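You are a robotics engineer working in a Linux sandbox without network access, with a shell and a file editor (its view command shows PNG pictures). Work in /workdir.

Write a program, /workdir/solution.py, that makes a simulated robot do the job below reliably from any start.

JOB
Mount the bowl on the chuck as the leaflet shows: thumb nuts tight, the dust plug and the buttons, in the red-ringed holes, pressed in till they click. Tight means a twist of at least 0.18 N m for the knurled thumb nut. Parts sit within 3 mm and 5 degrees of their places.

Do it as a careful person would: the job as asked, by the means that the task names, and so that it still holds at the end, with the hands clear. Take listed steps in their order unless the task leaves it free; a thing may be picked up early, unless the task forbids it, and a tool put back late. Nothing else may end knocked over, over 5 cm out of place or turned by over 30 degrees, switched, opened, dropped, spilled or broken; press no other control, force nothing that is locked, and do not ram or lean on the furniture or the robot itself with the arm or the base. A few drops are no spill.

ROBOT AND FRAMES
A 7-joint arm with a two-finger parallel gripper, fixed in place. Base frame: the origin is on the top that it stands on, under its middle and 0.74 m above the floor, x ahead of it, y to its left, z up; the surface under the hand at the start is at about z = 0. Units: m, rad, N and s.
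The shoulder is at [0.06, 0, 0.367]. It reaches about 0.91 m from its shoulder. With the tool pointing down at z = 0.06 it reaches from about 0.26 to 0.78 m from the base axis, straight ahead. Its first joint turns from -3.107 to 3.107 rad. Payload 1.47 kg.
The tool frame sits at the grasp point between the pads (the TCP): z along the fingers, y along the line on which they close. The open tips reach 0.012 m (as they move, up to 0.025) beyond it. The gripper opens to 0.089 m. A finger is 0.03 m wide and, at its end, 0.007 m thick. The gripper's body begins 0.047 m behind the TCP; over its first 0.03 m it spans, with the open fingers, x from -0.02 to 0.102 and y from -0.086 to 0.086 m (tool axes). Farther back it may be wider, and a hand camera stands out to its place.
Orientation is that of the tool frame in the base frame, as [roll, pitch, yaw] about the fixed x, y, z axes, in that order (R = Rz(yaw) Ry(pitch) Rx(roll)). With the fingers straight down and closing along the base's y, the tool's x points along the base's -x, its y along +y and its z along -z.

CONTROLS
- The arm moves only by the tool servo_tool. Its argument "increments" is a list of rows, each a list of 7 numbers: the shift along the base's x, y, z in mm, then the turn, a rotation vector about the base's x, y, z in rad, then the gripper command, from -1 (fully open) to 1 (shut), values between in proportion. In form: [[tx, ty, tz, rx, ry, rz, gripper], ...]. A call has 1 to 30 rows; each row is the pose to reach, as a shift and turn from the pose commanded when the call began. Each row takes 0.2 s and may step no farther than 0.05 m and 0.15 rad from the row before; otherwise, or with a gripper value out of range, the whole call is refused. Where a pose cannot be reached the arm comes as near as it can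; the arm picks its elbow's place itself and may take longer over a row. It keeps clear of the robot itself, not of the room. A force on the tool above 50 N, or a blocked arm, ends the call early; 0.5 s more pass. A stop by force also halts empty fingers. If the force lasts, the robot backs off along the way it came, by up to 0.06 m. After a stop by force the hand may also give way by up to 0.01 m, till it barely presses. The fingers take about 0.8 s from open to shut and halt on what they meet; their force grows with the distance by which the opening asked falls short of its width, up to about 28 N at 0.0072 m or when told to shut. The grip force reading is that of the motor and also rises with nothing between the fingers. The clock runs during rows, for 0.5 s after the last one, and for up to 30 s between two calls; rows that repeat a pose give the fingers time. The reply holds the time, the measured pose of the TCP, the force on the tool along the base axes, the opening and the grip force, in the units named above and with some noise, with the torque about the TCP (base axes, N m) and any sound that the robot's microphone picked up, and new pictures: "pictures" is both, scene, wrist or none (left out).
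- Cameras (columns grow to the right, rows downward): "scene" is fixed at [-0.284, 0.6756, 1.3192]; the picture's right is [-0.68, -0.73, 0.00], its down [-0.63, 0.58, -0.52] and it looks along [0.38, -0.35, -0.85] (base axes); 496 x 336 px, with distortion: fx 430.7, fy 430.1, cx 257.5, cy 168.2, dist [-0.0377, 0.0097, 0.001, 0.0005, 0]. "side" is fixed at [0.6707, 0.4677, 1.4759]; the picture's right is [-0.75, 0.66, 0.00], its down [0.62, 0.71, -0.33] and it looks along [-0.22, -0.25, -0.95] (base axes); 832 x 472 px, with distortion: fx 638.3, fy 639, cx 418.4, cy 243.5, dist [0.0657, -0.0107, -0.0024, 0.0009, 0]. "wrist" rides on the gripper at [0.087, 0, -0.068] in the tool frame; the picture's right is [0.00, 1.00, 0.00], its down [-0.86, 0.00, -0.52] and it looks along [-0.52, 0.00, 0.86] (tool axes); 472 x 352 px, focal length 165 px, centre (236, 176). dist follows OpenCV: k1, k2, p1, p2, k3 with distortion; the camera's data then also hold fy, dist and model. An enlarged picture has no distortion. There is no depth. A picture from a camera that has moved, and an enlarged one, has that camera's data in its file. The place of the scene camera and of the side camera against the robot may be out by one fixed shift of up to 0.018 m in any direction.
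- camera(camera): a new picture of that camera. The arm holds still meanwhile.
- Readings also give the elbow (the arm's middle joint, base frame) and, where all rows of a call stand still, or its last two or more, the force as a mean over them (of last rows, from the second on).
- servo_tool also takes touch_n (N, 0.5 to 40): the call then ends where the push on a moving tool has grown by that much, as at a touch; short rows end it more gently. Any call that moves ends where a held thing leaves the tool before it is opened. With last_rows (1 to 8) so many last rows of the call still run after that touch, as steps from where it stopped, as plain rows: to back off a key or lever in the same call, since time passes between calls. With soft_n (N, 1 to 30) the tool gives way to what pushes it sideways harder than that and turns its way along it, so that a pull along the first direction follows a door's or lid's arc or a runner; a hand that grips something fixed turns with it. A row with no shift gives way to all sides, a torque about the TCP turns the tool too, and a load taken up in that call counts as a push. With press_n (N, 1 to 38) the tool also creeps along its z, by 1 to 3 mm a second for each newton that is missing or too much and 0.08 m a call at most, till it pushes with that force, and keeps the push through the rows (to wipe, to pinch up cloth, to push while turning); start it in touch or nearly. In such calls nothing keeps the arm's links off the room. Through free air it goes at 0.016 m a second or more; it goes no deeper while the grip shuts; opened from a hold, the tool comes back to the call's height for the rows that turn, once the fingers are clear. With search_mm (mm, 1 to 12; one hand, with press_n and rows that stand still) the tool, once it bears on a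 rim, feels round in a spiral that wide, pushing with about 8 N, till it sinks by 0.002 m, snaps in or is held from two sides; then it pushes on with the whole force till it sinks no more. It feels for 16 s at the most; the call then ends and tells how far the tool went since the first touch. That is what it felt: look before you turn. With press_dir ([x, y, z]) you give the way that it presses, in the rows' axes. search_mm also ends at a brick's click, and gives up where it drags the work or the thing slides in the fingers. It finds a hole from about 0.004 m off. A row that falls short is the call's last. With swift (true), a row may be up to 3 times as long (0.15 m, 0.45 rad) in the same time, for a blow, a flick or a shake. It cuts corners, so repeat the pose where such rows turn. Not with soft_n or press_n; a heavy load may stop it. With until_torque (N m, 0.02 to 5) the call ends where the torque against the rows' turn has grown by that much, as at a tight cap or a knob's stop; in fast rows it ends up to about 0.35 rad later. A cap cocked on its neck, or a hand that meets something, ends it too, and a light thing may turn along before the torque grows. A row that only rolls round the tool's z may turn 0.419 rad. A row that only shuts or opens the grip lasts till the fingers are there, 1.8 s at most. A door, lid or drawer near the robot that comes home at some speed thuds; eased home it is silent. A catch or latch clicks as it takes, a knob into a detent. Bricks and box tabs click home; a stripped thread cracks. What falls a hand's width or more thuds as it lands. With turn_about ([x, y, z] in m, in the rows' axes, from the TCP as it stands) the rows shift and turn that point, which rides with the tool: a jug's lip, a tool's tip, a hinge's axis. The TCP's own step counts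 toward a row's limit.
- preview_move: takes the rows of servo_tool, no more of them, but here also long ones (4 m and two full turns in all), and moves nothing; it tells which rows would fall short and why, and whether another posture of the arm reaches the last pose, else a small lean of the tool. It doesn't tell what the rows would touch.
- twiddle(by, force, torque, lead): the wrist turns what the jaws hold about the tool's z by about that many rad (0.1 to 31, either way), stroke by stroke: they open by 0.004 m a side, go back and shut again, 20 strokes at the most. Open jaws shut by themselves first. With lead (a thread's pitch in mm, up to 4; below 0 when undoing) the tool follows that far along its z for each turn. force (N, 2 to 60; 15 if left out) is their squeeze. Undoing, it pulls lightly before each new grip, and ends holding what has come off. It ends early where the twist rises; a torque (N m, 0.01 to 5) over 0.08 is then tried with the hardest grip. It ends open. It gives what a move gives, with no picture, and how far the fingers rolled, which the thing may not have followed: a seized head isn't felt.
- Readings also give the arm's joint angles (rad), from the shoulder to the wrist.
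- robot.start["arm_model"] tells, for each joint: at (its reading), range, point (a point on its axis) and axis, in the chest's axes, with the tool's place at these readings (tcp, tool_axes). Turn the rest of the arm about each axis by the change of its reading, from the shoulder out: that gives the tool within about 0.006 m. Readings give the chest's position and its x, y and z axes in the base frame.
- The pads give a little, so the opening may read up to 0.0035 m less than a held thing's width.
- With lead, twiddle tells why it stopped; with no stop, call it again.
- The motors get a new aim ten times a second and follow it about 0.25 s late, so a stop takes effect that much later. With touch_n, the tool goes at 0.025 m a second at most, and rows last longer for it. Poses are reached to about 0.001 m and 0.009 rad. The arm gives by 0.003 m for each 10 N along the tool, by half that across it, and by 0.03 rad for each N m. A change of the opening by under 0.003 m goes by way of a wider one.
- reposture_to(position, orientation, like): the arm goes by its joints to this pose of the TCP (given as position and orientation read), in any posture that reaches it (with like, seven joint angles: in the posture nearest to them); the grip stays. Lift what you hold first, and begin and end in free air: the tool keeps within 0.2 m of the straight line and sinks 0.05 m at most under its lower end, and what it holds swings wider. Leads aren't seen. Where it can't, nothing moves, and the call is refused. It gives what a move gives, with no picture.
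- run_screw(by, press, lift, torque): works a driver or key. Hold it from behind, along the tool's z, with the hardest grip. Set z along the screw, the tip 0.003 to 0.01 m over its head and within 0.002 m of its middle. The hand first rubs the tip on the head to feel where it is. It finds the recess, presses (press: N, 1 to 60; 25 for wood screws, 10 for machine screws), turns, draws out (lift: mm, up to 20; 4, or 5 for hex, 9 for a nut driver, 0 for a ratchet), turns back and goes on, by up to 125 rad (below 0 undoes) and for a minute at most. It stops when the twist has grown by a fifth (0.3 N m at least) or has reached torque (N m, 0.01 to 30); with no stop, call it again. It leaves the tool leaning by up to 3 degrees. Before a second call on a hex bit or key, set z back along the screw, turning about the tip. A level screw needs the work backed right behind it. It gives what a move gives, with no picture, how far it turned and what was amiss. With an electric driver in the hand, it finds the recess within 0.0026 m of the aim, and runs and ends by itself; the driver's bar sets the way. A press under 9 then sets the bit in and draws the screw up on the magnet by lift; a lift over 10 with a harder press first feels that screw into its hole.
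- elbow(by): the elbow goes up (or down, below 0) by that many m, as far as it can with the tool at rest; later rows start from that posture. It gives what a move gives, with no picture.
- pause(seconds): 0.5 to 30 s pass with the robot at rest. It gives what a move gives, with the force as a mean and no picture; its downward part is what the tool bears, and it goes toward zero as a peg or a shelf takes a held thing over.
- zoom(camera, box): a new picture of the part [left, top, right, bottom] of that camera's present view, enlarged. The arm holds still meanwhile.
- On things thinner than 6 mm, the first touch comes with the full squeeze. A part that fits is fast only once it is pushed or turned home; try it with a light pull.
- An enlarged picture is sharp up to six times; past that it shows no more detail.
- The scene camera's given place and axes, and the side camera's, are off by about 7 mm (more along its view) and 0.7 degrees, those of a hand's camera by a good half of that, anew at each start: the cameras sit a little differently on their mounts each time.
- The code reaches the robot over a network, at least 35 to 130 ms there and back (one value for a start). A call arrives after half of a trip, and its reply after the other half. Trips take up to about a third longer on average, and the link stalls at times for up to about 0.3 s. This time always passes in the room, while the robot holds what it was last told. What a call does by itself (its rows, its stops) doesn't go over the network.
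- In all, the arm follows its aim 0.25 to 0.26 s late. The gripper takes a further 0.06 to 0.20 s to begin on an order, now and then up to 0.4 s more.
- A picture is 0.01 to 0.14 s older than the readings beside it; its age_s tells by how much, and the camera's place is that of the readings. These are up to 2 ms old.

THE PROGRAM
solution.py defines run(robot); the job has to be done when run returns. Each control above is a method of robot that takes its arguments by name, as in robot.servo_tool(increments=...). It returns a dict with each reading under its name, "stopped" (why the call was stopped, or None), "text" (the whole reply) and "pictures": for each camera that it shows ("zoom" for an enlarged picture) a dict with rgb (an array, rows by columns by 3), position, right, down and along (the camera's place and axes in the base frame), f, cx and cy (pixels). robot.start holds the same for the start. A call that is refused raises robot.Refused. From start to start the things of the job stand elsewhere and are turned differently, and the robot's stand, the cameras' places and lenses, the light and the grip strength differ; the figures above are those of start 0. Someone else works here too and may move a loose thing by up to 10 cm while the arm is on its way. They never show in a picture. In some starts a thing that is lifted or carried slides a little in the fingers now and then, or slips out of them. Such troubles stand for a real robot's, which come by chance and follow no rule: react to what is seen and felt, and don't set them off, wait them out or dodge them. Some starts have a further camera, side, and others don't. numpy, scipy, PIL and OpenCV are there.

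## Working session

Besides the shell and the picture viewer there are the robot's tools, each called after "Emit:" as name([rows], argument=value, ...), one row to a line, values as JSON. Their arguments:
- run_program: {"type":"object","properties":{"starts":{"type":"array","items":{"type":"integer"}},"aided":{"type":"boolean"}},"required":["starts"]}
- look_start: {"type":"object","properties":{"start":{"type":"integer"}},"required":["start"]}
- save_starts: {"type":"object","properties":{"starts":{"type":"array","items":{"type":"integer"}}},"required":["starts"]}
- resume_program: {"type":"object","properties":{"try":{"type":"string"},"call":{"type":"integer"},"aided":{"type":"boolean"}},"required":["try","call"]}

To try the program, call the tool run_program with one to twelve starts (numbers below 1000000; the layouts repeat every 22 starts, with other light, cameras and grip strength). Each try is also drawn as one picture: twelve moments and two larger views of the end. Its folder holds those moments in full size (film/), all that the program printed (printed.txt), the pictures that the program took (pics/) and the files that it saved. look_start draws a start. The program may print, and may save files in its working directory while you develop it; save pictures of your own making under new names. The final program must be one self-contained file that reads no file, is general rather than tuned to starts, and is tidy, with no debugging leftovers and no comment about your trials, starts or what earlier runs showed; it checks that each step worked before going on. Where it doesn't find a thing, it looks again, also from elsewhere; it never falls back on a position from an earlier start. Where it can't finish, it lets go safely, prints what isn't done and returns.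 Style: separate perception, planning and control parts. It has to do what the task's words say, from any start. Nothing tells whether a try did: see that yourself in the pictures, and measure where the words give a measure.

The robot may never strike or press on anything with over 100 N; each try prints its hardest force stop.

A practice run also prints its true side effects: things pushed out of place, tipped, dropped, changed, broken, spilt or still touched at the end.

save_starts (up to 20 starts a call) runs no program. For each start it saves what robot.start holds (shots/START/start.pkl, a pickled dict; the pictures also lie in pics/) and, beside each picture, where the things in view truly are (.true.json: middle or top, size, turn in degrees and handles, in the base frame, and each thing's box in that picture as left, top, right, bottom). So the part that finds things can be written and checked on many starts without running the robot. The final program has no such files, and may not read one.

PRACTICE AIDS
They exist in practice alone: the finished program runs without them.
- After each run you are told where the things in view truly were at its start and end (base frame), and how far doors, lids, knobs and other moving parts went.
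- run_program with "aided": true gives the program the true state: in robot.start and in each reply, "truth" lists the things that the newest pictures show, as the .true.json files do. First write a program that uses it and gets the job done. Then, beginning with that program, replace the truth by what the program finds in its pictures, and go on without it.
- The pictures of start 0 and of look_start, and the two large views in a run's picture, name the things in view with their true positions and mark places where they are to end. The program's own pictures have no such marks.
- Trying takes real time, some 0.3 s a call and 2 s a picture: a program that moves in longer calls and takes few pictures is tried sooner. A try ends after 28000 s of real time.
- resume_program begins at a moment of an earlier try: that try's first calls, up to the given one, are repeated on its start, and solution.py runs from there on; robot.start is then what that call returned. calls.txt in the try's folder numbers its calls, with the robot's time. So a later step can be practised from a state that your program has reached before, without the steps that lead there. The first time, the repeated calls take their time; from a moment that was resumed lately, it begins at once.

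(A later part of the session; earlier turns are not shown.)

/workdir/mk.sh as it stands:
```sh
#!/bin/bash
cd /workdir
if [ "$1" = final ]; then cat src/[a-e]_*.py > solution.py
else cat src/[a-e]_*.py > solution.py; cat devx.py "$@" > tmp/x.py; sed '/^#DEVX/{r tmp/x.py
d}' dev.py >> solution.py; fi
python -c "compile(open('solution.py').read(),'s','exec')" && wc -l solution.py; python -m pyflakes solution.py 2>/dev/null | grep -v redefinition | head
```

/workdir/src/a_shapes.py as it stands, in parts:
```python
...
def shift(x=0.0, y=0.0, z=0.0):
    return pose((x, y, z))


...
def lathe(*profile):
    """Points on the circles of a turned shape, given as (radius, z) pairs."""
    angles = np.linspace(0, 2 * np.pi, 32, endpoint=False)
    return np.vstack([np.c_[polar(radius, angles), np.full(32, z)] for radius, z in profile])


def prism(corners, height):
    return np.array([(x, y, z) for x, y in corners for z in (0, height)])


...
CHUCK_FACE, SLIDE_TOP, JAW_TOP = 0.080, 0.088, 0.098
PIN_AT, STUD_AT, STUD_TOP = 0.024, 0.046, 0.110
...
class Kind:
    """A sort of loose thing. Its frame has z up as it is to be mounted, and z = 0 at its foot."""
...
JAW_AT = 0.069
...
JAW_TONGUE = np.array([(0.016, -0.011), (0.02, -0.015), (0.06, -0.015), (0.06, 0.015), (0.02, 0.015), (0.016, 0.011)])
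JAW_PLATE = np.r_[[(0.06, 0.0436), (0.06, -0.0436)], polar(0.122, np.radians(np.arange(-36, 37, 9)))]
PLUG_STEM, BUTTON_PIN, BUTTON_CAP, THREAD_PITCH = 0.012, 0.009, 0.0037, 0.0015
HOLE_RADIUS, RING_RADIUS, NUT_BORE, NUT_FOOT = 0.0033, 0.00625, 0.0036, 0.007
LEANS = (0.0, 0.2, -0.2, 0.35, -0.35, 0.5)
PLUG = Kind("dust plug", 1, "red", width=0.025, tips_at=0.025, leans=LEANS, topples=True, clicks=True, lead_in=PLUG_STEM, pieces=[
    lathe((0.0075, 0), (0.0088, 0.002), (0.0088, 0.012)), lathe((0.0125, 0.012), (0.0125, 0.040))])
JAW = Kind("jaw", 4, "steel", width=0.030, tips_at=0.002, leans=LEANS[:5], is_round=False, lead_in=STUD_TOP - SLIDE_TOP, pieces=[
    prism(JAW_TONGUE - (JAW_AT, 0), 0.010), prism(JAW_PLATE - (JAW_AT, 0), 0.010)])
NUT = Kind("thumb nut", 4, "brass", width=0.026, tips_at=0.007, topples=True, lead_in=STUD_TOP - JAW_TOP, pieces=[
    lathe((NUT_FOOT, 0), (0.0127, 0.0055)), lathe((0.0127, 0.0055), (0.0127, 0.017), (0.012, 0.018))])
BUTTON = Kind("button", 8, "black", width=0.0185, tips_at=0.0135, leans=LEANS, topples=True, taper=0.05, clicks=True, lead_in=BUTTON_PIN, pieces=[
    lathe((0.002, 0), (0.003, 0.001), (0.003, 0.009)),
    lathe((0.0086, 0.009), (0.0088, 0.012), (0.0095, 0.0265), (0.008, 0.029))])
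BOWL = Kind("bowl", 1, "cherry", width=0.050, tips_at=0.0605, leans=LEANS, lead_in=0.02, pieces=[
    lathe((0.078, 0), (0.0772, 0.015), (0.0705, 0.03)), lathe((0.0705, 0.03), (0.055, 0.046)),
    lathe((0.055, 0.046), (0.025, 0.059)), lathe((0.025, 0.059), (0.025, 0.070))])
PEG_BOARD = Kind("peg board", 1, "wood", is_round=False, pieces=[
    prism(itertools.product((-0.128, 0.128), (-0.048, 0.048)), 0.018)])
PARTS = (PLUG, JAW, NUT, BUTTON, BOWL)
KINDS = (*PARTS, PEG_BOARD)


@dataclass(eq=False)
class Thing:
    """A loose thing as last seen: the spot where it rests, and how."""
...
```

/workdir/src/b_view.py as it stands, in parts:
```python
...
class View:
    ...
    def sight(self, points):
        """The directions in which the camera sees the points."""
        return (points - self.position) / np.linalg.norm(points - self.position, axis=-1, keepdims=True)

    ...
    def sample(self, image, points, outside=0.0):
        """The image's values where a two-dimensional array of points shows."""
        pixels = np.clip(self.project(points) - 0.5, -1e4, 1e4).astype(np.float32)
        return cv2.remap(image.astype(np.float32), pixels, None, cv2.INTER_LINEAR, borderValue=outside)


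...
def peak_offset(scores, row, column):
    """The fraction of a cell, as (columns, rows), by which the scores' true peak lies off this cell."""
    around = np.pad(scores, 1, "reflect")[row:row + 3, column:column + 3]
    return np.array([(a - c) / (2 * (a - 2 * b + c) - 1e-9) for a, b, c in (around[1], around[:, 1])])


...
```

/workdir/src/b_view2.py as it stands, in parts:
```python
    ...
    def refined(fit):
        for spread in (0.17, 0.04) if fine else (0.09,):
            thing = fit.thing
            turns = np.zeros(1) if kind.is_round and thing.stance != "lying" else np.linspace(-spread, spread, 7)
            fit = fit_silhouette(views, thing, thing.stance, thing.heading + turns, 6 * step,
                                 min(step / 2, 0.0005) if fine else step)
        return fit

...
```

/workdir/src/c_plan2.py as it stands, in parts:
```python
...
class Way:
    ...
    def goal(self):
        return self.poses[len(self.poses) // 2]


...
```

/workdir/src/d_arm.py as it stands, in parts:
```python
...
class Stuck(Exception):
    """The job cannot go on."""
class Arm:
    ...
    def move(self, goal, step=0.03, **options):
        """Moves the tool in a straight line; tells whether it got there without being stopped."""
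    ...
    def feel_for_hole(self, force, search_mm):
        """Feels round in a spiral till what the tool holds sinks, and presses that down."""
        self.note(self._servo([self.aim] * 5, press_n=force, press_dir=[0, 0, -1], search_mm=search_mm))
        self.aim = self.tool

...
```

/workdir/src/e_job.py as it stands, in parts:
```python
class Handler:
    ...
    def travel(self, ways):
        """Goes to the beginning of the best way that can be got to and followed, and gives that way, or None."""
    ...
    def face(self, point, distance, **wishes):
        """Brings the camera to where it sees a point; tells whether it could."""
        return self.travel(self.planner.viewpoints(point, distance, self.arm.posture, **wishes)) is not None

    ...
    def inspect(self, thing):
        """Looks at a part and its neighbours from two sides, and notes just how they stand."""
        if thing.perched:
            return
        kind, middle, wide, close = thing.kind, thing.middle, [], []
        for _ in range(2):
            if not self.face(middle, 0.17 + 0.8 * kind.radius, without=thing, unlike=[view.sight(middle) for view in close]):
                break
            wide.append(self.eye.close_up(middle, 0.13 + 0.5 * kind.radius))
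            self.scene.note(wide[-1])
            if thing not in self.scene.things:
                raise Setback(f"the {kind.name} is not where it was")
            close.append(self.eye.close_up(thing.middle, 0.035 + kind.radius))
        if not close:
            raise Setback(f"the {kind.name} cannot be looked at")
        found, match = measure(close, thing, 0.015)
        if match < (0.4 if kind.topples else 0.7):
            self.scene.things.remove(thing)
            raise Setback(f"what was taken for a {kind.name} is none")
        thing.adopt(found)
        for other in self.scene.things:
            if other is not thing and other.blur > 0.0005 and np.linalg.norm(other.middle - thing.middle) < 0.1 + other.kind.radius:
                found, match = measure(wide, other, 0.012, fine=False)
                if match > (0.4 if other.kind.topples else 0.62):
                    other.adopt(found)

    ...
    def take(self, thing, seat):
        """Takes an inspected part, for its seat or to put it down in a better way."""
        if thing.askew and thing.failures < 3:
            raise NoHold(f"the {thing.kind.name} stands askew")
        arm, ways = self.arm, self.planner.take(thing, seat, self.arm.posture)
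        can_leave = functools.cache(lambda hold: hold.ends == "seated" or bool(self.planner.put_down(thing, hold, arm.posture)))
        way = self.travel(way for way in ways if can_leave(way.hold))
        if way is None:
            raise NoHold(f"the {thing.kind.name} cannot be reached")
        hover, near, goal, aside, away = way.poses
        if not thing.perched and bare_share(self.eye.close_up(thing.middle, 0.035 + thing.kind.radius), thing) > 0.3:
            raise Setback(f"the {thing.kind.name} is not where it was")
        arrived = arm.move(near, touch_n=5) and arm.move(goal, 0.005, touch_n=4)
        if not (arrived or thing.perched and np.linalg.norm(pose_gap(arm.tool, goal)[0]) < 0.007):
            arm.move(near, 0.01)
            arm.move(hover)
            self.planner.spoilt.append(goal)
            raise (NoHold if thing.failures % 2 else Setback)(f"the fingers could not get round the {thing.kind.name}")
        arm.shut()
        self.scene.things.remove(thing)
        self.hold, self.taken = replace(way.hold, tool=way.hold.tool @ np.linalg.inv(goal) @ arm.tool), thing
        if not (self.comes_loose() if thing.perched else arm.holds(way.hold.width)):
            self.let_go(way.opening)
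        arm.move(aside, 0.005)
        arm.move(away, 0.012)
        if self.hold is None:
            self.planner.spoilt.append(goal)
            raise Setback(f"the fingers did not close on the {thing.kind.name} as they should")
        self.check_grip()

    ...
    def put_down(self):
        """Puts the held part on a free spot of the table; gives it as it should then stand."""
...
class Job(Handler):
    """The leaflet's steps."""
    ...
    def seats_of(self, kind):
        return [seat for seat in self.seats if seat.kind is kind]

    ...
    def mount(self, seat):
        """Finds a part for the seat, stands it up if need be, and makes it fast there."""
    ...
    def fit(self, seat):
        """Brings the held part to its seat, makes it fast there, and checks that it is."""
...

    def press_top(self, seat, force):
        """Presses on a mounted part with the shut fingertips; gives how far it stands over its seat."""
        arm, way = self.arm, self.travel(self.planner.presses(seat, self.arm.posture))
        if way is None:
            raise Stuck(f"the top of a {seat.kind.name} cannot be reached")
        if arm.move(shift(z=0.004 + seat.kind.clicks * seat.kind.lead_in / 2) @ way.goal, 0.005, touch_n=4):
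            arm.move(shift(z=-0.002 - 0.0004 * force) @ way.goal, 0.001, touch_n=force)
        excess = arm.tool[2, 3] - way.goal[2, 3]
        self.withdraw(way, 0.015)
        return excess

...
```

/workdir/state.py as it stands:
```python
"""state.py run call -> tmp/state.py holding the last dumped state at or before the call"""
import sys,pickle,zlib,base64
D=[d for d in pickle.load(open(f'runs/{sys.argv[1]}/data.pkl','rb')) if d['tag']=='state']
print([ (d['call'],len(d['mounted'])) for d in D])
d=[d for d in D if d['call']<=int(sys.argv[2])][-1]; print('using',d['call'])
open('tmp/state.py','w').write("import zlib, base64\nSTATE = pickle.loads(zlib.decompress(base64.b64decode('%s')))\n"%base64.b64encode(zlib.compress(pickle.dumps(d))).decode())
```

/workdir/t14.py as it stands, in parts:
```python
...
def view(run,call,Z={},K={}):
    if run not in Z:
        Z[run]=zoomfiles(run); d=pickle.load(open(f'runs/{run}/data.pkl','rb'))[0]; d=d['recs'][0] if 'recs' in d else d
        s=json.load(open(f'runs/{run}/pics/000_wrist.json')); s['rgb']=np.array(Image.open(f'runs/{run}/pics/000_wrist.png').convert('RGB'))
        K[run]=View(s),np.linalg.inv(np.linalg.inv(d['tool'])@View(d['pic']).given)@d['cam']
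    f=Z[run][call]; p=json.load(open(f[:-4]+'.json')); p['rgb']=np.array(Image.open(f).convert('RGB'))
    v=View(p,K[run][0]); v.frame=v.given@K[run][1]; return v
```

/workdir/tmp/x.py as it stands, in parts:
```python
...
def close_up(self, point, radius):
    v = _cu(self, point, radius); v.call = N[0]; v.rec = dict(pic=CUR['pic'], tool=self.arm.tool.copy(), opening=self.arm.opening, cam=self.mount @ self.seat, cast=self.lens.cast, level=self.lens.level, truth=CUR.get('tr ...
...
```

```bash
cd /workdir && cat src/b_view2.py
```

```text
def spots(view, image, frame, radius, leeway, least=0.6, bore=0.0):
    """Round spots, or rings with a bore, in which the image is higher than around them, in the frame's xy plane.

    Gives (likeness, middle) of those within the leeway of the frame's origin, the best first."""
    step, margin = radius / 8, 13
    points = level_grid(frame, leeway + margin * step, step)
    ticks = np.arange(-margin, margin + 1)
    outward = np.hypot(*np.meshgrid(ticks, ticks))
    disc = np.clip((9 - outward) / 2, 0, 1) - np.clip((bore / step + 1 - outward) / 2, 0, 1) * (bore > 0)
    likeness = cv2.matchTemplate(view.sample(image, points), disc.astype(np.float32), cv2.TM_CCOEFF_NORMED)
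    shown = view.sample(~view.behind_hand, points) > 0.99
    shown = cv2.erode(shown.astype(np.uint8), np.ones((19, 19)))[margin:-margin, margin:-margin] > 0
    peaks = (likeness == cv2.dilate(likeness, np.ones((9, 9)))) & (likeness > least) & shown
    found = []
    for row, column in np.argwhere(peaks[1:-1, 1:-1]) + 1:
        offset = peak_offset(likeness, row, column) * step
        found.append((likeness[row, column], points[row + margin, column + margin] + frame[:3, :2] @ offset))
    return sorted(found, key=lambda spot: -spot[0])


def find_chuck(views, table):
    """The rough middle of the chuck's round wooden board, or None."""
    points = table.points + BOARD_TOP * UP
    seen = np.sum([view.sample(~view.hidden, points) for view in views], 0)
    wood = np.sum([view.sample(view.surfaces["wood"], points) for view in views], 0)
    wood = wood / np.maximum(seen, 1) * (table.inside(points) > 0)
    radius = np.linalg.norm(level_grid(shift(), 0.16, table.STEP), axis=-1)
    board, around = (radius > 0.07) & (radius < 0.12), (radius > 0.13) & (radius < 0.15)
    score = cv2.filter2D(wood, -1, board / board.sum() - around / around.sum())
    return points[np.unravel_index(score.argmax(), score.shape)][:2] if score.max() > 0.55 else None


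def calibrate(views, middle):
    """Fits the chuck's pose and the hand camera's seat to the screw heads on the chuck's board.

    Gives the chuck's frame (x along a slide) and the correction of the camera, or None."""
    sightings = []
    for view in views:
        metal = view.rgb[..., 2].astype(float) - view.rgb[..., 0]
        for _, point in spots(view, metal, shift(*middle, BOARD_TOP), SCREW_HEAD, 0.13, 0.7):
            if abs(np.linalg.norm(point[:2] - middle) - SCREW_CIRCLE) < 0.016:
                sightings.append((view, view.project(point), bearing(point[:2] - middle)))
    if len(sightings) < 10:
        return None
    angles = np.array([angle for *_, angle in sightings])
    first = np.angle(np.exp(4j * angles).sum()) / 4
    quarters = np.round((angles - first) / (np.pi / 2)) * np.pi / 2

    def misfit(values):
        seat = pose(values[:3], values[3:6])
        heads = np.c_[values[6:8] + polar(SCREW_CIRCLE, values[9] + quarters), np.full(len(angles), values[8])]
        errors = [view.project(head, view.given @ seat) - pixel for (view, pixel, _), head in zip(sightings, heads)]
        return np.r_[np.ravel(errors), values[:6] * 10, (values[8] - BOARD_TOP) * 100]

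    fit = least_squares(misfit, [0, 0, 0, 0, 0, 0, *middle, BOARD_TOP, first], loss="cauchy", f_scale=0.5,
                        x_scale=0.001)
    errors = np.linalg.norm(fit.fun[:2 * len(angles)].reshape(-1, 2), axis=1)
    if (errors < 0.8).sum() < 10:
        return None
    return shift(*fit.x[6:8]) @ spin(fit.x[9] - np.pi / 4), pose(fit.x[:3], fit.x[3:6])


def find_leaflet(views, table):
    """The frame of the leaflet's front foot, or None: paper that hides the table, with bare table round it."""
    paper = np.any([view.sample(view.surfaces["steel"] & ~view.hidden, table.points) > 0.5 for view in views], 0)
    on_table = table.inside(table.points) > 0
    evidence = np.where(table.bare, -1.0, np.where(paper, 1.0, 0.5) * on_table).astype(np.float32)
    grid, best = level_grid(shift(), 0.28, table.STEP), (0.6, None)
    for heading in np.radians(np.arange(0, 360, 2)):
        depth, across, _ = np.moveaxis(np.abs(apply(spin(-heading) @ shift(*-polar(0.08, heading)), grid)), -1, 0)
        front = apply(spin(-heading), grid)[..., 0] < 0.08
        card = (depth < 0.08) & (across < LEAFLET_WIDTH / 2 - 0.005)
        around = (depth < 0.1) & (across < LEAFLET_WIDTH / 2 + 0.015) & front & ~card
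        score = cv2.filter2D(evidence, -1, 0.7 * card / card.sum() - 0.3 * around / around.sum())
        score[(table.points[..., :2] - ARM_FOOT) @ polar(1, heading) < 0.3] = -1
        if score.max() > best[0]:
            best = score.max(), shift(*table.points[np.unravel_index(score.argmax(), score.shape)]) @ spin(heading)
    return best[1]


Fit = collections.namedtuple("Fit", "thing area match")


def fit_silhouette(views, guess, stance, headings, leeway, step):
    """Fits a thing's outline to the views, trying each heading at all places near the guess.

    The fit's match is 1 where all that the outline covers has the thing's colour, and -1 on the bare table;
    its area is the match times the outline's area."""
    kind = guess.kind
    centre = guess.spot[:3, 3] + UP * min(kind.height, 0.03) / 2
    half = np.hypot(kind.radius, kind.height / 2) + 0.7 * kind.height
    points = level_grid(shift(*centre), half + leeway, step)
    size, fits = 2 * round(half / step) + 1, []
    maps = [view.sample((view.likeness(kind.surface) - view.lit_table) * ~view.hidden, points) for view in views]
    for heading in headings:
        trial = Thing(kind, shift(*guess.spot[:3, 3]) @ spin(heading), stance)
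        shadows = [fill((size, size), [(view.on_level(view.project(piece), centre[2]) - centre)[:, :2] / step
                                       + size // 2 for piece in trial.pieces()]) for view in views]
        score = sum(cv2.matchTemplate(weights, shadow, cv2.TM_CCORR) for weights, shadow in zip(maps, shadows))
        score = cv2.GaussianBlur(score, (0, 0), 1.0)
        row, column = np.unravel_index(score.argmax(), score.shape)
        trial.spot = shift(*((column, row) + peak_offset(score, row, column) - (len(score) - 1) / 2) * step) @ trial.spot
        fits.append(Fit(trial, score.max() * step ** 2, score.max() / sum(shadow.sum() for shadow in shadows)))
    return max(fits, key=lambda fit: fit.area)


def measure(views, guess, leeway, fine=True):
    """Finds the place and the stance of a thing near the guess; gives a Thing and its match."""
    kind, step = guess.kind, guess.kind.radius / 25
    circle = np.radians(np.arange(0, 360, 10))
    fits = [fit_silhouette(views, guess, "upright", [0] if kind.is_round else circle, leeway, step)]
    if kind.topples:
        lying = fit_silhouette(views, guess, "lying", circle[::2], leeway, step)
        fits += [lying, fit_silhouette(views, lying.thing, "lying", [lying.thing.heading + np.pi], 0.005, step)]
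        if kind is not NUT:
            fits.append(fit_silhouette(views, guess, "inverted", [0], leeway, step))

    def refined(fit):
        for spread in (0.17, 0.04) if fine else (0.09,):
            thing = fit.thing
            turns = np.zeros(1) if kind.is_round and thing.stance != "lying" else np.linspace(-spread, spread, 7)
            fit = fit_silhouette(views, thing, thing.stance, thing.heading + turns, 6 * step,
                                 min(step / 2, 0.0005) if fine else step)
        return fit

    most = max(fit.area for fit in fits)
    thing, _, match = max((refined(fit) for fit in fits if fit.area >= most - 0.1 * abs(most)), key=lambda fit: fit.area)
    if kind is NUT and thing.stance == "upright" and fine:
        top = thing.spot @ shift(z=NUT.height)
        bores = [(view, bore) for view in views for _, bore in spots(view, -view.light, top, NUT_BORE, 0.009, 0.6)[:1]]
        thing.askew = any(np.linalg.norm(bore - top[:3, 3]) > 0.0032 for _, bore in bores)
        if not thing.askew and any(shows_cone(view, bore) for view, bore in bores):
            thing, _, match = refined(Fit(replace(thing, stance="inverted"), 0, 0))
    thing.blur = min(view.pixel_size(thing.middle) for view in views)
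    return thing, match


def shows_cone(view, bore):
    """Whether a standing nut has its cone up: the flat round its bore then ends early, in an edge or at the table."""
    def around(radius, angles):
        return bore + np.c_[polar(radius, angles), np.zeros(len(angles))]

    circle, behind = np.radians(np.arange(0, 360, 10)), bearing(bore - view.position) + np.linspace(-0.5, 0.5, 9)
    inner, outer = view.sample(view.light, [around(NUT_FOOT - 0.001, circle), around(NUT_FOOT + 0.001, circle)])
    return np.median(np.abs(inner - outer)) > 0.18 or view.sample(view.table, [around(0.011, behind)]).mean() > 0.3


def detect(view, table, masked):
    """The loose things that a view shows on the table, outside the masked pixels."""
    things = []
    for kind in KINDS:
        mask = view.surfaces[kind.surface]
        if kind is BUTTON:
            mask = mask | view.surfaces["steel"]
        mask = opened(mask & ~masked, 3)
        count, labels, stats, centres = cv2.connectedComponentsWithStats(mask.astype(np.uint8))
        for label in range(1, count):
            area, pixel = stats[label, cv2.CC_STAT_AREA], centres[label] + 0.5
            point = view.on_level(pixel, kind.height / 2)
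            if area < 12 or table.inside(point) < 0.005 or not 0.3 < area / disc_area(view, point, kind) < 4:
                continue
            thing = Thing(kind, shift(*point[:2]), blur=view.pixel_size(point))
            expected, blob = view.silhouette(thing.pieces()).sum(), labels == label
            rim = widened(blob, 4) & ~widened(blob, 2)
            if not (0.4 if kind.topples else 0.6) < area / expected < 2.2 or view.table[rim].mean() < 0.35:
                continue
            if kind is BUTTON and np.median(view.light[blob]) > -0.2:
                continue
            if not view.shows(point, min(0.8 * kind.radius, 0.03) / thing.blur):
                continue
            if not kind.topples:
                thing, match = measure([view], thing, 0.04, fine=False)
                if match < 0.62:
                    continue
            things.append(thing)
    return things


def disc_area(view, point, kind):
    return np.pi * (0.8 * kind.radius / view.pixel_size(point)) ** 2


def find_perched(views, kind, scene, frame, reach):
    """A small part that lies on top of other things within reach of the frame's origin, or None.

    It is the free place, close over some solid, that has the part's colour in the views that can see it."""
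    step = 0.004
    cells = level_grid(shift(*frame[:2, 3]), reach + 0.03, step) + np.arange(0, 0.145, step)[:, None, None, None] * UP
    alike = [thing for thing in scene.things + scene.mounted if thing.kind is kind]

    def room_to(solids):
        near = [solid for solid in solids if solid.distance(cells[::6, ::6, ::6]).min() < 0.02]
        return np.min([solid.distance(cells) for solid in near] + [np.ones(cells.shape[:-1])], 0)

    room, room_to_alike = room_to(scene.solids()), room_to(solid for thing in alike for solid in thing.solids())
    supported = np.any([np.roll(room, levels, 0) < 0.002 for levels in range(2, 6)], 0)
    room = np.minimum(room, room_to(STAND))
    within = (np.linalg.norm(cells[..., :2] - frame[:2, 3], axis=-1) < reach) & (cells[..., 2] > 0.022)
    points = cells[supported & within & (room > 0.007) & (room_to_alike > 0.008)]

    def meets(blocked, directions, distances):
        passed = points + distances[:, None, None] * directions
        indices = np.round((passed - cells[0, 0, 0]) / step).astype(int)[..., ::-1]
        indices = np.clip(indices + 1, 0, np.array(room.shape) + 1)
        return np.pad(blocked, 1)[tuple(np.moveaxis(indices, -1, 0))].any(0)

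    ayes, noes = np.zeros((2, len(points)))
    for view in views:
        sights = view.sight(points)
        size = max(3, round(0.012 / view.pixel_size(points.mean(0))))
        colour = view.sample(cv2.blur(view.unmistakable[kind.surface].astype(np.float32), (size, size)), points[None])[0]
        seen = view.sample(~(view.hidden if kind is BUTTON else view.behind_hand), points[None])[0] > 0.99
        seen &= ~meets(room < 0.002, -sights, np.arange(0.006, 0.2, 0.006))
        ayes += seen * (colour > 0.5) * colour * ~meets(room_to_alike < 0.005, sights, np.arange(0, 0.12, 0.008))
        noes += seen * np.maximum(1 - colour / 0.5, 0)
    scores = ayes - 2 * noes
    if scores.max() < 2.4:
        return None
    best = points[(scores > 0.8 * scores.max()) & (np.linalg.norm(points - points[scores.argmax()], axis=1) < 0.02)]
    return Thing(kind, shift(*best.mean(0) - kind.waist * UP), blur=0.0, perched=True)


def red_rings(view, jaw, leeway):
    """The middles of the red rings that show on a jaw with about this frame."""
    redness = np.clip(view.red, 0.1, 0.6)
    rings = []
    for hole in RED_HOLES:
        found = spots(view, redness, jaw @ shift(*hole), RING_RADIUS, leeway, bore=HOLE_RADIUS + 0.0005)
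        rings.append(found[0][1] if found else None)
    return rings


def shows_mounted(view, seat):
    """Whether the view shows a round part on its seat. A button is known by the steel cap in its top."""
    if seat.kind is BUTTON:
        return bool(spots(view, view.light, seat.frame @ shift(z=BUTTON.height), BUTTON_CAP, 0.005, 0.7))
    fit = fit_silhouette([view], seat, "upright", [0], 0.008, seat.kind.radius / 40)
    return fit.match > 0.7 and np.linalg.norm(fit.thing.middle - seat.middle) < 0.003


class Scene:
    """What is known of the table and of all that stands on it."""

    def __init__(self, table, fixed):
        self.table, self.fixed = table, fixed
        self.things, self.mounted = [], []

    def solids(self, without=None):
        others = [thing for thing in self.things + self.mounted if thing is not without]
        return self.fixed + [solid for thing in others for solid in thing.solids()]

    def loose(self, kind):
        return [thing for thing in self.things if thing.kind is kind]

    def note(self, view):
        """Forgets the things whose place the view shows bare, and adds those that it shows."""
        self.table.note(view)
        self.things = [thing for thing in self.things if bare_share(view, thing) < 0.7]
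        known = self.fixed + [solid for thing in self.mounted for solid in thing.solids()]
        masked = widened(view.hidden, 2) | view.silhouette([solid.outline() for solid in known])
        for new in detect(view, self.table, masked):
            same = [thing for thing in self.loose(new.kind)
                    if np.linalg.norm(thing.spot[:2, 3] - new.spot[:2, 3]) < max(0.018, 0.7 * new.kind.radius)]
            if not same:
                self.things.append(new)
            elif new.blur < same[0].blur:
                same[0].adopt(new)

    def unseen(self):
        """A mask over the table's map: places not seen bare, with no known thing on them."""
        points = self.table.points
        mask = ~self.table.bare & (self.table.inside(points) > 0.01)
        mask &= np.linalg.norm(points[..., :2] - ARM_FOOT, axis=-1) < 0.92
        for solid in self.solids() + STAND:
            mask[mask] = solid.distance(points[mask]) > 0.012
        return opened(mask, 3)


def bare_share(view, thing):
    """How much of the thing's outline shows the bare table; 0 if the view can't tell."""
    if not view.shows(thing.middle, 5) or view.pixel_size(thing.middle) > thing.kind.radius / 4:
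        return 0.0
    outline = view.silhouette(thing.pieces())
    return (view.lit_table & outline & ~view.hidden).sum() / max(outline.sum(), 1)


def slid(tool, amounts):
    """The motion of a part that slides between the pads: along the tool's x and z, and about its y."""
    return tool @ shift(amounts[0], 0, amounts[1]) @ PINCH @ pitch(amounts[2]) @ np.linalg.inv(tool @ PINCH)


def jaw_in_hand(view, tool, frame):
    """The frame of a held jaw, fitted to its red rings and the holes in its tongue; None if they don't show."""
    for sag in (0, 0.15, -0.15, 0.3, -0.3, 0.45, -0.45, 0.6, -0.6, 0.8, -0.8):
        guess = slid(tool, (0, 0, sag)) @ frame
        marks = list(zip(RED_HOLES, red_rings(view, guess, 0.012)))
        for hole in JAW_HOLES[:2]:
            found = spots(view, -view.light, guess @ shift(*hole), HOLE_RADIUS, 0.008, 0.7)
            marks += [(hole, point) for _, point in found[:1]]
        marks = [(hole, view.project(point)) for hole, point in marks if point is not None]
        if len(marks) < 2:
            continue
        holes, pixels = map(np.array, zip(*marks))

        def misfit(amounts):
            errors = view.project(apply(slid(tool, amounts) @ frame, holes)) - pixels
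            return np.r_[errors.ravel() * view.pixel_size(tool[:3, 3]), amounts * (0.3, 0.2, 0.003)]

        fit = least_squares(misfit, (0, 0, sag), x_scale=(0.001, 0.001, 0.02))
        if np.abs(fit.fun[:-3]).max() < 0.002:
            return slid(tool, fit.x) @ frame
    return None
```

```bash
cd /workdir && cat > tmp/e3.py <<'EOF'

OFFS = [(.002, 0), (.003, 0), (0, .0025), (-.003, 0), (.004, 0), (0, -.0035)]
def tilt_now(job, p):
    job.eye.close_up(p, .03)
    T = [t for t in CUR['truth'] if 'button' in t['name'] and np.linalg.norm(np.array(t['centre'][:2]) - p[:2]) < .008]
    return 'tilt %s d %s' % (T[0]['tilt'], np.round(1e3 * (np.array(T[0]['centre']) - p), 1)) if T else '?'
_i2 = Job.insert
def insert(self, kind, goal):
    ok = _i2(self, kind, goal); off = OFFS.pop(0) if OFFS else (0, 0)
    self.arm.move(shift(*(goal[:3, :2] @ off)[:2]) @ self.arm.aim, 0.001)
    print('button off', off, 'lean %.2f' % np.arccos(min(1, -goal[2, 2])), np.round(1e3 * (self.arm.tool - goal)[:3, 3], 1), ok, 'F %.0f' % self.arm.force); return ok
Job.insert = insert
def press_home(self, seat, clicks):
    print('   before', tilt_now(self, seat.middle), self.arm.clicks - clicks)
    for f in (25, 32, 38):
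        e = self.press_top(seat, f); s = tilt_now(self, seat.middle); print('   after', f, '%.1f' % (1e3 * e), s)
        if s[:6] in ('tilt 0', 'tilt 1', '?'): break
Job.press_home = press_home
def main(job):
    for seat in job.seats_of(BUTTON)[:6]: job.mount(seat)
EOF
head -c 300 tmp/state.py; echo; ./mk.sh tmp/state.py tmp/e3.py; ls runs | tail -5
```

```text
import zlib, base64
STATE = pickle.loads(zlib.decompress(base64.b64decode('eJztXXt8E1UWTpq2KSy2IKCAQOjKalFAoaCI4C0WGaBS5CEqoiVtp01Km9Q24VEWEmBpqYYfFgbERYoCgg8oDxWQRRLeoIjIUnkokhaQQmEp8rCU0uy87iRN5nGHEmg15480uXO/e893vnNuZibpjTV4/oopCtqmEFE2lUmbSthCsk1aE07YgpO06enEkEQl3ZJlIqgu4Uk6PNvUIdOYrTfpjQbiDSIKA
2246 solution.py
035_start9
036_start3
037_start3
038_start3
039_start3
```

Emit:
resume_program(try="035_start3", call=354, aided=true)

```text
start 3: the program ran to its end; ended at 1457 s after 216 calls; force stops 0; side effects: none; picture: runs/040_start3/film.png
truly, at the start (base frame, m): bowl jaw middle [0.124, 0.266, 0.005], turned -33.0 degrees; bowl jaw middle [0.157, 0.489, 0.005], turned -171.0 degrees; bowl jaw middle [0.395, 0.338, 0.005], turned 30.0 degrees; bowl jaw middle [0.462, 0.566, 0.005], turned 128.0 degrees; upturned cherry bowl middle [0.535, -0.318, 0.035], turned -5.0 degrees; red dust plug middle [0.402, -0.126, 0.02], turned 25.0 degrees; knurled thumb nut middle [0.35, -0.272, 0.009], turned 42.0 degrees; rubber button middle [0.334, -0.357, 0.015], turned -179.0 degrees; knurled thumb nut middle [0.536, -0.013, 0.009], turned -108.0 degrees; rubber button middle [0.294, -0.417, 0.015], turned 134.0 degrees; rubber button middle [0.493, -0.145, 0.015], turned 124.0 degrees; knurled thumb nut middle [0.411, -0.268, 0.009], turned -133.0 degrees; rubber button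 middle [0.486, 0.06, 0.015], turned 127.0 degrees; knurled thumb nut middle [0.614, -0.156, 0.009], turned 139.0 degrees; rubber button middle [0.37, -0.362, 0.015], turned 77.0 degrees; peg board middle [0.235, -0.23, 0.009], turned -90.0 degrees
truly, at the end (base frame, m): bowl jaw middle [0.33, 0.139, 0.093], turned 1.0 degrees; bowl jaw middle [0.261, 0.071, 0.093], turned 90.0 degrees; bowl jaw middle [0.399, 0.07, 0.093], turned -89.0 degrees; bowl jaw middle [0.329, 0.001, 0.093], turned 180.0 degrees; upturned cherry bowl middle [0.535, -0.318, 0.035], turned -5.0 degrees; red dust plug middle [0.33, 0.07, 0.088], turned 100.0 degrees; knurled thumb nut middle [0.33, 0.116, 0.107], turned 54.0 degrees; rubber button middle [0.296, 0.152, 0.104], turned -180.0 degrees; rubber button middle [0.412, 0.105, 0.104], turned -100.0 degrees; knurled thumb nut middle [0.376, 0.07, 0.107], turned 3.0 degrees; rubber button middle [0.294, -0.417, 0.015], turned 134.0 degrees; rubber button middle [0.413, 0.037, 0.104], turned 139.0 degrees; knurled thumb nut middle [0.284, 0.07, 0.107], turned 9.0 degrees; rubber button middle [0.248, 0.037, 0.104], turned -90.0 degrees; rubber button middle [0.413, 0.017, 0.031], turned 81.0 degrees; knurled thumb nut middle [0.33, 0.024, 0.107], turned 89.0 degrees
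button off (0.002, 0) lean 0.00 [-0.5  0.3 -0.1] True F 6
   before tilt 1 d [0.1 0.7 0.5] 1
   after 25 0.2 tilt 0 d [0.1 0.7 0.5]
[36] setback: the button is not where it was button upright [ 0.1118 -0.203 ]
button off (0.003, 0) lean 0.35 [ 0.6  0.5 -0.7] True F 20
   before tilt 1 d [0.3 0.2 0.5] 1
   after 25 -0.1 tilt 0 d [0.3 0.2 0.5]
button off (0, 0.0025) lean 0.35 [ 0.3 -0.   0. ] True F 5
   before ? 1
   after 25 -0.1 ?
button off (-0.003, 0) lean 0.00 [-0.4 -0.1  0.2] True F 8
   before tilt 2 d [-0.1  0.4  0.5] 1
   after 25 -0.3 tilt 0 d [0.9 0.4 0.5]
button off (0.004, 0) lean 0.35 [ 0.4  0.6 -0.5] True F 8
   before ? 1
   after 25 -0.2 ?
button off (0, -0.0035) lean 0.35 [-0.2  0.2 -0.1] True F 13
   before tilt 2 d [-0.1  0.4  0.5] 1
   after 25 -0.1 tilt 0 d [-0.1  0.4  0.5]
[215] done
calls 216 real 285s cpu 29s
```

```bash
cd /workdir && cat > tmp/e3.py <<'EOF'

OFFS = [(.002, 0), (.002, 0), (.0025, 0), (.002, 0), (-.002, 0), (.0025, 0), (.002, 0)]
def tilt_now(job, p):
    job.eye.close_up(p, .03)
    T = [t for t in CUR['truth'] if 'button' in t['name'] and np.linalg.norm(np.array(t['centre'][:2]) - p[:2]) < .008]
    return 'tilt %s d %s' % (T[0]['tilt'], np.round(1e3 * (np.array(T[0]['centre']) - p), 1)) if T else '?'
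_i2 = Job.insert
def insert(self, kind, goal):
    arm = self.arm; off = OFFS.pop(0) if OFFS else (0, 0); g = shift(*(goal[:3, :2] @ off)[:2]) @ goal; c = arm.clicks
    arm.move(shift(z=kind.lead_in + 0.008) @ g, 0.005, touch_n=4); arm.move(shift(z=-0.004) @ g, 0.001, touch_n=3)
    arm.move(shift(z=-0.008) @ g, 0.001, touch_n=20)
    print('button off', off, 'lean %.2f' % np.arccos(min(1, -goal[2, 2])), np.round(1e3 * (self.arm.tool - goal)[:3, 3], 1), arm.clicks - c, 'F %.0f' % self.arm.force)
    if arm.tool[2, 3] - goal[2, 3] > .005: arm.feel_for_hole(12, 4); print('   searched', np.round(1e3 * (self.arm.tool - goal)[:3, 3], 1), arm.clicks - c)
    return True
Job.insert = insert
def press_home(self, seat, clicks):
    print('   before', tilt_now(self, seat.middle), self.arm.clicks - clicks)
    for f in (25, 32, 38):
        e = self.press_top(seat, f); s = tilt_now(self, seat.middle); print('   after', f, '%.1f' % (1e3 * e), s)
        if s[:6] in ('tilt 0', 'tilt 1', '?'): break
Job.press_home = press_home
def main(job):
    for seat in job.seats_of(BUTTON)[:7]: job.mount(seat)
EOF
./mk.sh tmp/state.py tmp/e3.py
```

```text
2249 solution.py
```

Emit:
resume_program(try="035_start3", call=354, aided=true)

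```text
start 3: the program ran to its end; ended at 1529 s after 259 calls; force stops 0; side effects: none; picture: runs/041_start3/film.png
truly, at the start (base frame, m): bowl jaw middle [0.124, 0.266, 0.005], turned -33.0 degrees; bowl jaw middle [0.157, 0.489, 0.005], turned -171.0 degrees; bowl jaw middle [0.395, 0.338, 0.005], turned 30.0 degrees; bowl jaw middle [0.462, 0.566, 0.005], turned 128.0 degrees; upturned cherry bowl middle [0.535, -0.318, 0.035], turned -5.0 degrees; red dust plug middle [0.402, -0.126, 0.02], turned 25.0 degrees; knurled thumb nut middle [0.35, -0.272, 0.009], turned 42.0 degrees; rubber button middle [0.334, -0.357, 0.015], turned -179.0 degrees; knurled thumb nut middle [0.536, -0.013, 0.009], turned -108.0 degrees; rubber button middle [0.294, -0.417, 0.015], turned 134.0 degrees; rubber button middle [0.493, -0.145, 0.015], turned 124.0 degrees; knurled thumb nut middle [0.411, -0.268, 0.009], turned -133.0 degrees; rubber button middle [0.486, 0.06, 0.015], turned 127.0 degrees; knurled thumb nut middle [0.614, -0.156, 0.009], turned 139.0 degrees; rubber button middle [0.37, -0.362, 0.015], turned 77.0 degrees; peg board middle [0.235, -0.23, 0.009], turned -90.0 degrees
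truly, at the end (base frame, m): bowl jaw middle [0.33, 0.139, 0.093], turned 1.0 degrees; bowl jaw middle [0.261, 0.071, 0.093], turned 90.0 degrees; bowl jaw middle [0.399, 0.07, 0.093], turned -89.0 degrees; bowl jaw middle [0.329, 0.001, 0.093], turned 180.0 degrees; upturned cherry bowl middle [0.535, -0.318, 0.035], turned -5.0 degrees; red dust plug middle [0.33, 0.07, 0.088], turned 100.0 degrees; knurled thumb nut middle [0.33, 0.116, 0.107], turned 54.0 degrees; rubber button middle [0.296, 0.152, 0.104], turned -104.0 degrees; rubber button middle [0.412, 0.105, 0.104], turned -101.0 degrees; knurled thumb nut middle [0.376, 0.07, 0.107], turned 3.0 degrees; rubber button middle [0.295, -0.012, 0.104], turned -165.0 degrees; rubber button middle [0.413, 0.037, 0.104], turned 138.0 degrees; knurled thumb nut middle [0.284, 0.07, 0.107], turned 9.0 degrees; rubber button middle [0.248, 0.037, 0.104], turned -88.0 degrees; rubber button middle [0.413, 0.017, 0.031], turned 81.0 degrees; knurled thumb nut middle [0.33, 0.024, 0.107], turned 89.0 degrees
button off (0.002, 0) lean 0.00 [1.1 2.2 6.8] 0 F 2
   searched [1.5 3.1 0.3] 1
   before tilt 8 d [1.1 1.7 1.5] 1
   after 25 1.0 tilt 4 d [0.1 0.7 0.5]
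   after 32 0.0 tilt 0 d [0.1 0.7 0.5]
[42] setback: the button is not where it was button upright [ 0.1118 -0.203 ]
button off (0.002, 0) lean 0.35 [4.4 1.4 0.5] 0 F 1
   before tilt 7 d [1.3 0.2 1.5] 0
   after 25 1.4 tilt 5 d [1.3 0.2 0.5]
   after 32 -0.1 tilt 0 d [0.3 0.2 0.5]
button off (0.0025, 0) lean 0.35 [3.9 1.9 0.2] 0 F 3
   before ? 0
   after 25 0.6 ?
button off (0.002, 0) lean 0.00 [1.2 1.7 0.5] 1 F 3
   before tilt 5 d [0.9 1.4 0.5] 1
   after 25 0.7 tilt 2 d [0.9 0.4 0.5]
   after 32 0.0 tilt 0 d [0.9 0.4 0.5]
button off (-0.002, 0) lean 0.35 [-0.4  0.  -0.4] 1 F 3
   before ? 1
   after 25 0.2 ?
button off (0.0025, 0) lean 0.35 [ 6.4  1.5 -0.2] 0 F 2
   before tilt 6 d [0.9 0.4 3.5] 0
   after 25 0.2 tilt 1 d [-0.1  0.4  0.5]
button off (0.002, 0) lean 0.20 [ 2.1  0.  -0.1] 1 F 4
   before tilt 3 d [ 1.7 -0.1  0.5] 1
   after 25 -0.1 tilt 0 d [ 0.7 -0.1  0.5]
[258] done
calls 259 real 470s cpu 35s
```

```bash
cd /workdir && python - <<'EOF'
p='src/e_job.py'; s=open(p).read()
old=s[s.index('    def press_home'):s.index('    def press_top')]
new='''    def press_home(self, seat, clicks):
        """Presses a part in its hole down flat, till there is one more click and it is felt to be all the way in."""
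        for force in (32, 38):
            excess, clicked = self.press_top(seat, force), self.arm.clicks > clicks
            if clicked and excess < 0.0006:
                return
        if excess > (0.002 if clicked else 0.001):
            self.scene.mounted.remove(seat)
            raise Stuck(f"a {seat.kind.name} does not click home")

'''
open(p,'w').write(s.replace(old,new))
EOF
grep -n "touch_n': 32" runs/041_start3/log.txt | cut -c1-220 | head -3; ./mk.sh; cp -r src src_bak3; awk 'length>120{print FILENAME": "FNR": "length}' src/*.py
```

```text
41:37 1193s servo_tool (24, [0.0, 0.0, -23.3], 1.0, {'touch_n': 32}) -> [0.4133, 0.0356, 0.1424] F [0.5, -0.7, 0.6] M [-0.01, 0.04, 0.01] w 0.0 g22 stopped in row 22: the force on the tool changed by as much as was asked
91:80 1256s servo_tool (24, [0.0, 0.0, -23.3], 1.0, {'touch_n': 32}) -> [0.4114, 0.104, 0.1423] F [-0.4, -0.9, 1.5] M [-0.01, 0.01, 0.01] w 0.4 g22 stopped in row 22: the force on the tool changed by as much as was asked
174:153 1367s servo_tool (24, [0.0, 0.0, -23.3], 1.0, {'touch_n': 32}) -> [0.295, 0.1517, 0.1424] F [0.6, -0.9, -0.1] M [0.0, 0.01, 0.02] w 0.0 g22 stopped in row 20: the force on the tool changed by as much as was asked
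2224 solution.py
src/a_shapes.py: 264: 130
src/a_shapes.py: 266: 129
src/a_shapes.py: 270: 146
src/b_view2.py: 104: 121
src/b_view2.py: 129: 121
src/b_view2.py: 213: 121
src/e_job.py: 181: 125
src/e_job.py: 196: 132
src/e_job.py: 208: 128
```

```bash
cd /workdir && python - <<'EOF'
def sub(p, old, new):
    s=open(p).read(); assert s.count(old)==1, old; open(p,'w').write(s.replace(old,new))
p='src/a_shapes.py'; s=open(p).read()
old=s[s.index('PLUG = Kind('):s.index('PARTS = (')]
new='''PLUG = Kind("dust plug", 1, "red",
            [lathe((0.0075, 0), (0.0088, 0.002), (0.0088, 0.012)), lathe((0.0125, 0.012), (0.0125, 0.040))],
            width=0.025, tips_at=0.025, leans=LEANS, topples=True, clicks=True, lead_in=PLUG_STEM)
JAW = Kind("jaw", 4, "steel",
           [prism(JAW_TONGUE - (JAW_AT, 0), 0.010), prism(JAW_PLATE - (JAW_AT, 0), 0.010)],
           width=0.030, tips_at=0.002, leans=LEANS[:5], is_round=False, lead_in=STUD_TOP - SLIDE_TOP)
NUT = Kind("thumb nut", 4, "brass",
           [lathe((NUT_FOOT, 0), (0.0127, 0.0055)), lathe((0.0127, 0.0055), (0.0127, 0.017), (0.012, 0.018))],
           width=0.026, tips_at=0.007, topples=True, lead_in=STUD_TOP - JAW_TOP)
BUTTON = Kind("button", 8, "black",
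              [lathe((0.002, 0), (0.003, 0.001), (0.003, 0.009)),
               lathe((0.0086, 0.009), (0.0088, 0.012), (0.0095, 0.0265), (0.008, 0.029))],
              width=0.0185, tips_at=0.0135, leans=LEANS, topples=True, taper=0.05, clicks=True, lead_in=BUTTON_PIN)
BOWL = Kind("bowl", 1, "cherry",
            [lathe((0.078, 0), (0.0772, 0.015), (0.0705, 0.03)), lathe((0.0705, 0.03), (0.055, 0.046)),
             lathe((0.055, 0.046), (0.025, 0.059)), lathe((0.025, 0.059), (0.025, 0.070))],
            width=0.050, tips_at=0.0605, leans=LEANS, lead_in=0.02)
PEG_BOARD = Kind("peg board", 1, "wood",
                 [prism(itertools.product((-0.128, 0.128), (-0.048, 0.048)), 0.018)], is_round=False)
'''
sub(p, old, new)
p='src/b_view2.py'
sub(p,'''        trial.spot = shift(*((column, row) + peak_offset(score, row, column) - (len(score) - 1) / 2) * step) @ trial.spot
''','''        offset = (column, row) + peak_offset(score, row, column) - (len(score) - 1) / 2
        trial.spot = shift(*offset * step) @ trial.spot
''')
sub(p,'''    thing, _, match = max((refined(fit) for fit in fits if fit.area >= most - 0.1 * abs(most)), key=lambda fit: fit.area)
''','''    rivals = [refined(fit) for fit in fits if fit.area >= most - 0.1 * abs(most)]
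    thing, _, match = max(rivals, key=lambda fit: fit.area)
''')
sub(p,'''        colour = view.sample(cv2.blur(view.unmistakable[kind.surface].astype(np.float32), (size, size)), points[None])[0]
''','''        coloured = cv2.blur(view.unmistakable[kind.surface].astype(np.float32), (size, size))
        colour = view.sample(coloured, points[None])[0]
''')
p='src/e_job.py'
sub(p,'''            if not self.face(middle, 0.17 + 0.8 * kind.radius, without=thing, unlike=[view.sight(middle) for view in close]):
''','''            sights = [view.sight(middle) for view in close]
            if not self.face(middle, 0.17 + 0.8 * kind.radius, without=thing, unlike=sights):
''')
sub(p,'''            if other is not thing and other.blur > 0.0005 and np.linalg.norm(other.middle - thing.middle) < 0.1 + other.kind.radius:
''','''            is_near = np.linalg.norm(other.middle - thing.middle) < 0.1 + other.kind.radius
            if other is not thing and other.blur > 0.0005 and is_near:
''')
sub(p,'''        can_leave = functools.cache(lambda hold: hold.ends == "seated" or bool(self.planner.put_down(thing, hold, arm.posture)))
        way = self.travel(way for way in ways if can_leave(way.hold))
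''','''        can_leave = functools.cache(lambda hold: bool(self.planner.put_down(thing, hold, arm.posture)))
        way = self.travel(way for way in ways if way.hold.ends == "seated" or can_leave(way.hold))
''')
EOF
awk 'length>120{print FILENAME": "FNR": "length}' src/*.py; ./mk.sh
```

```text
2234 solution.py
```

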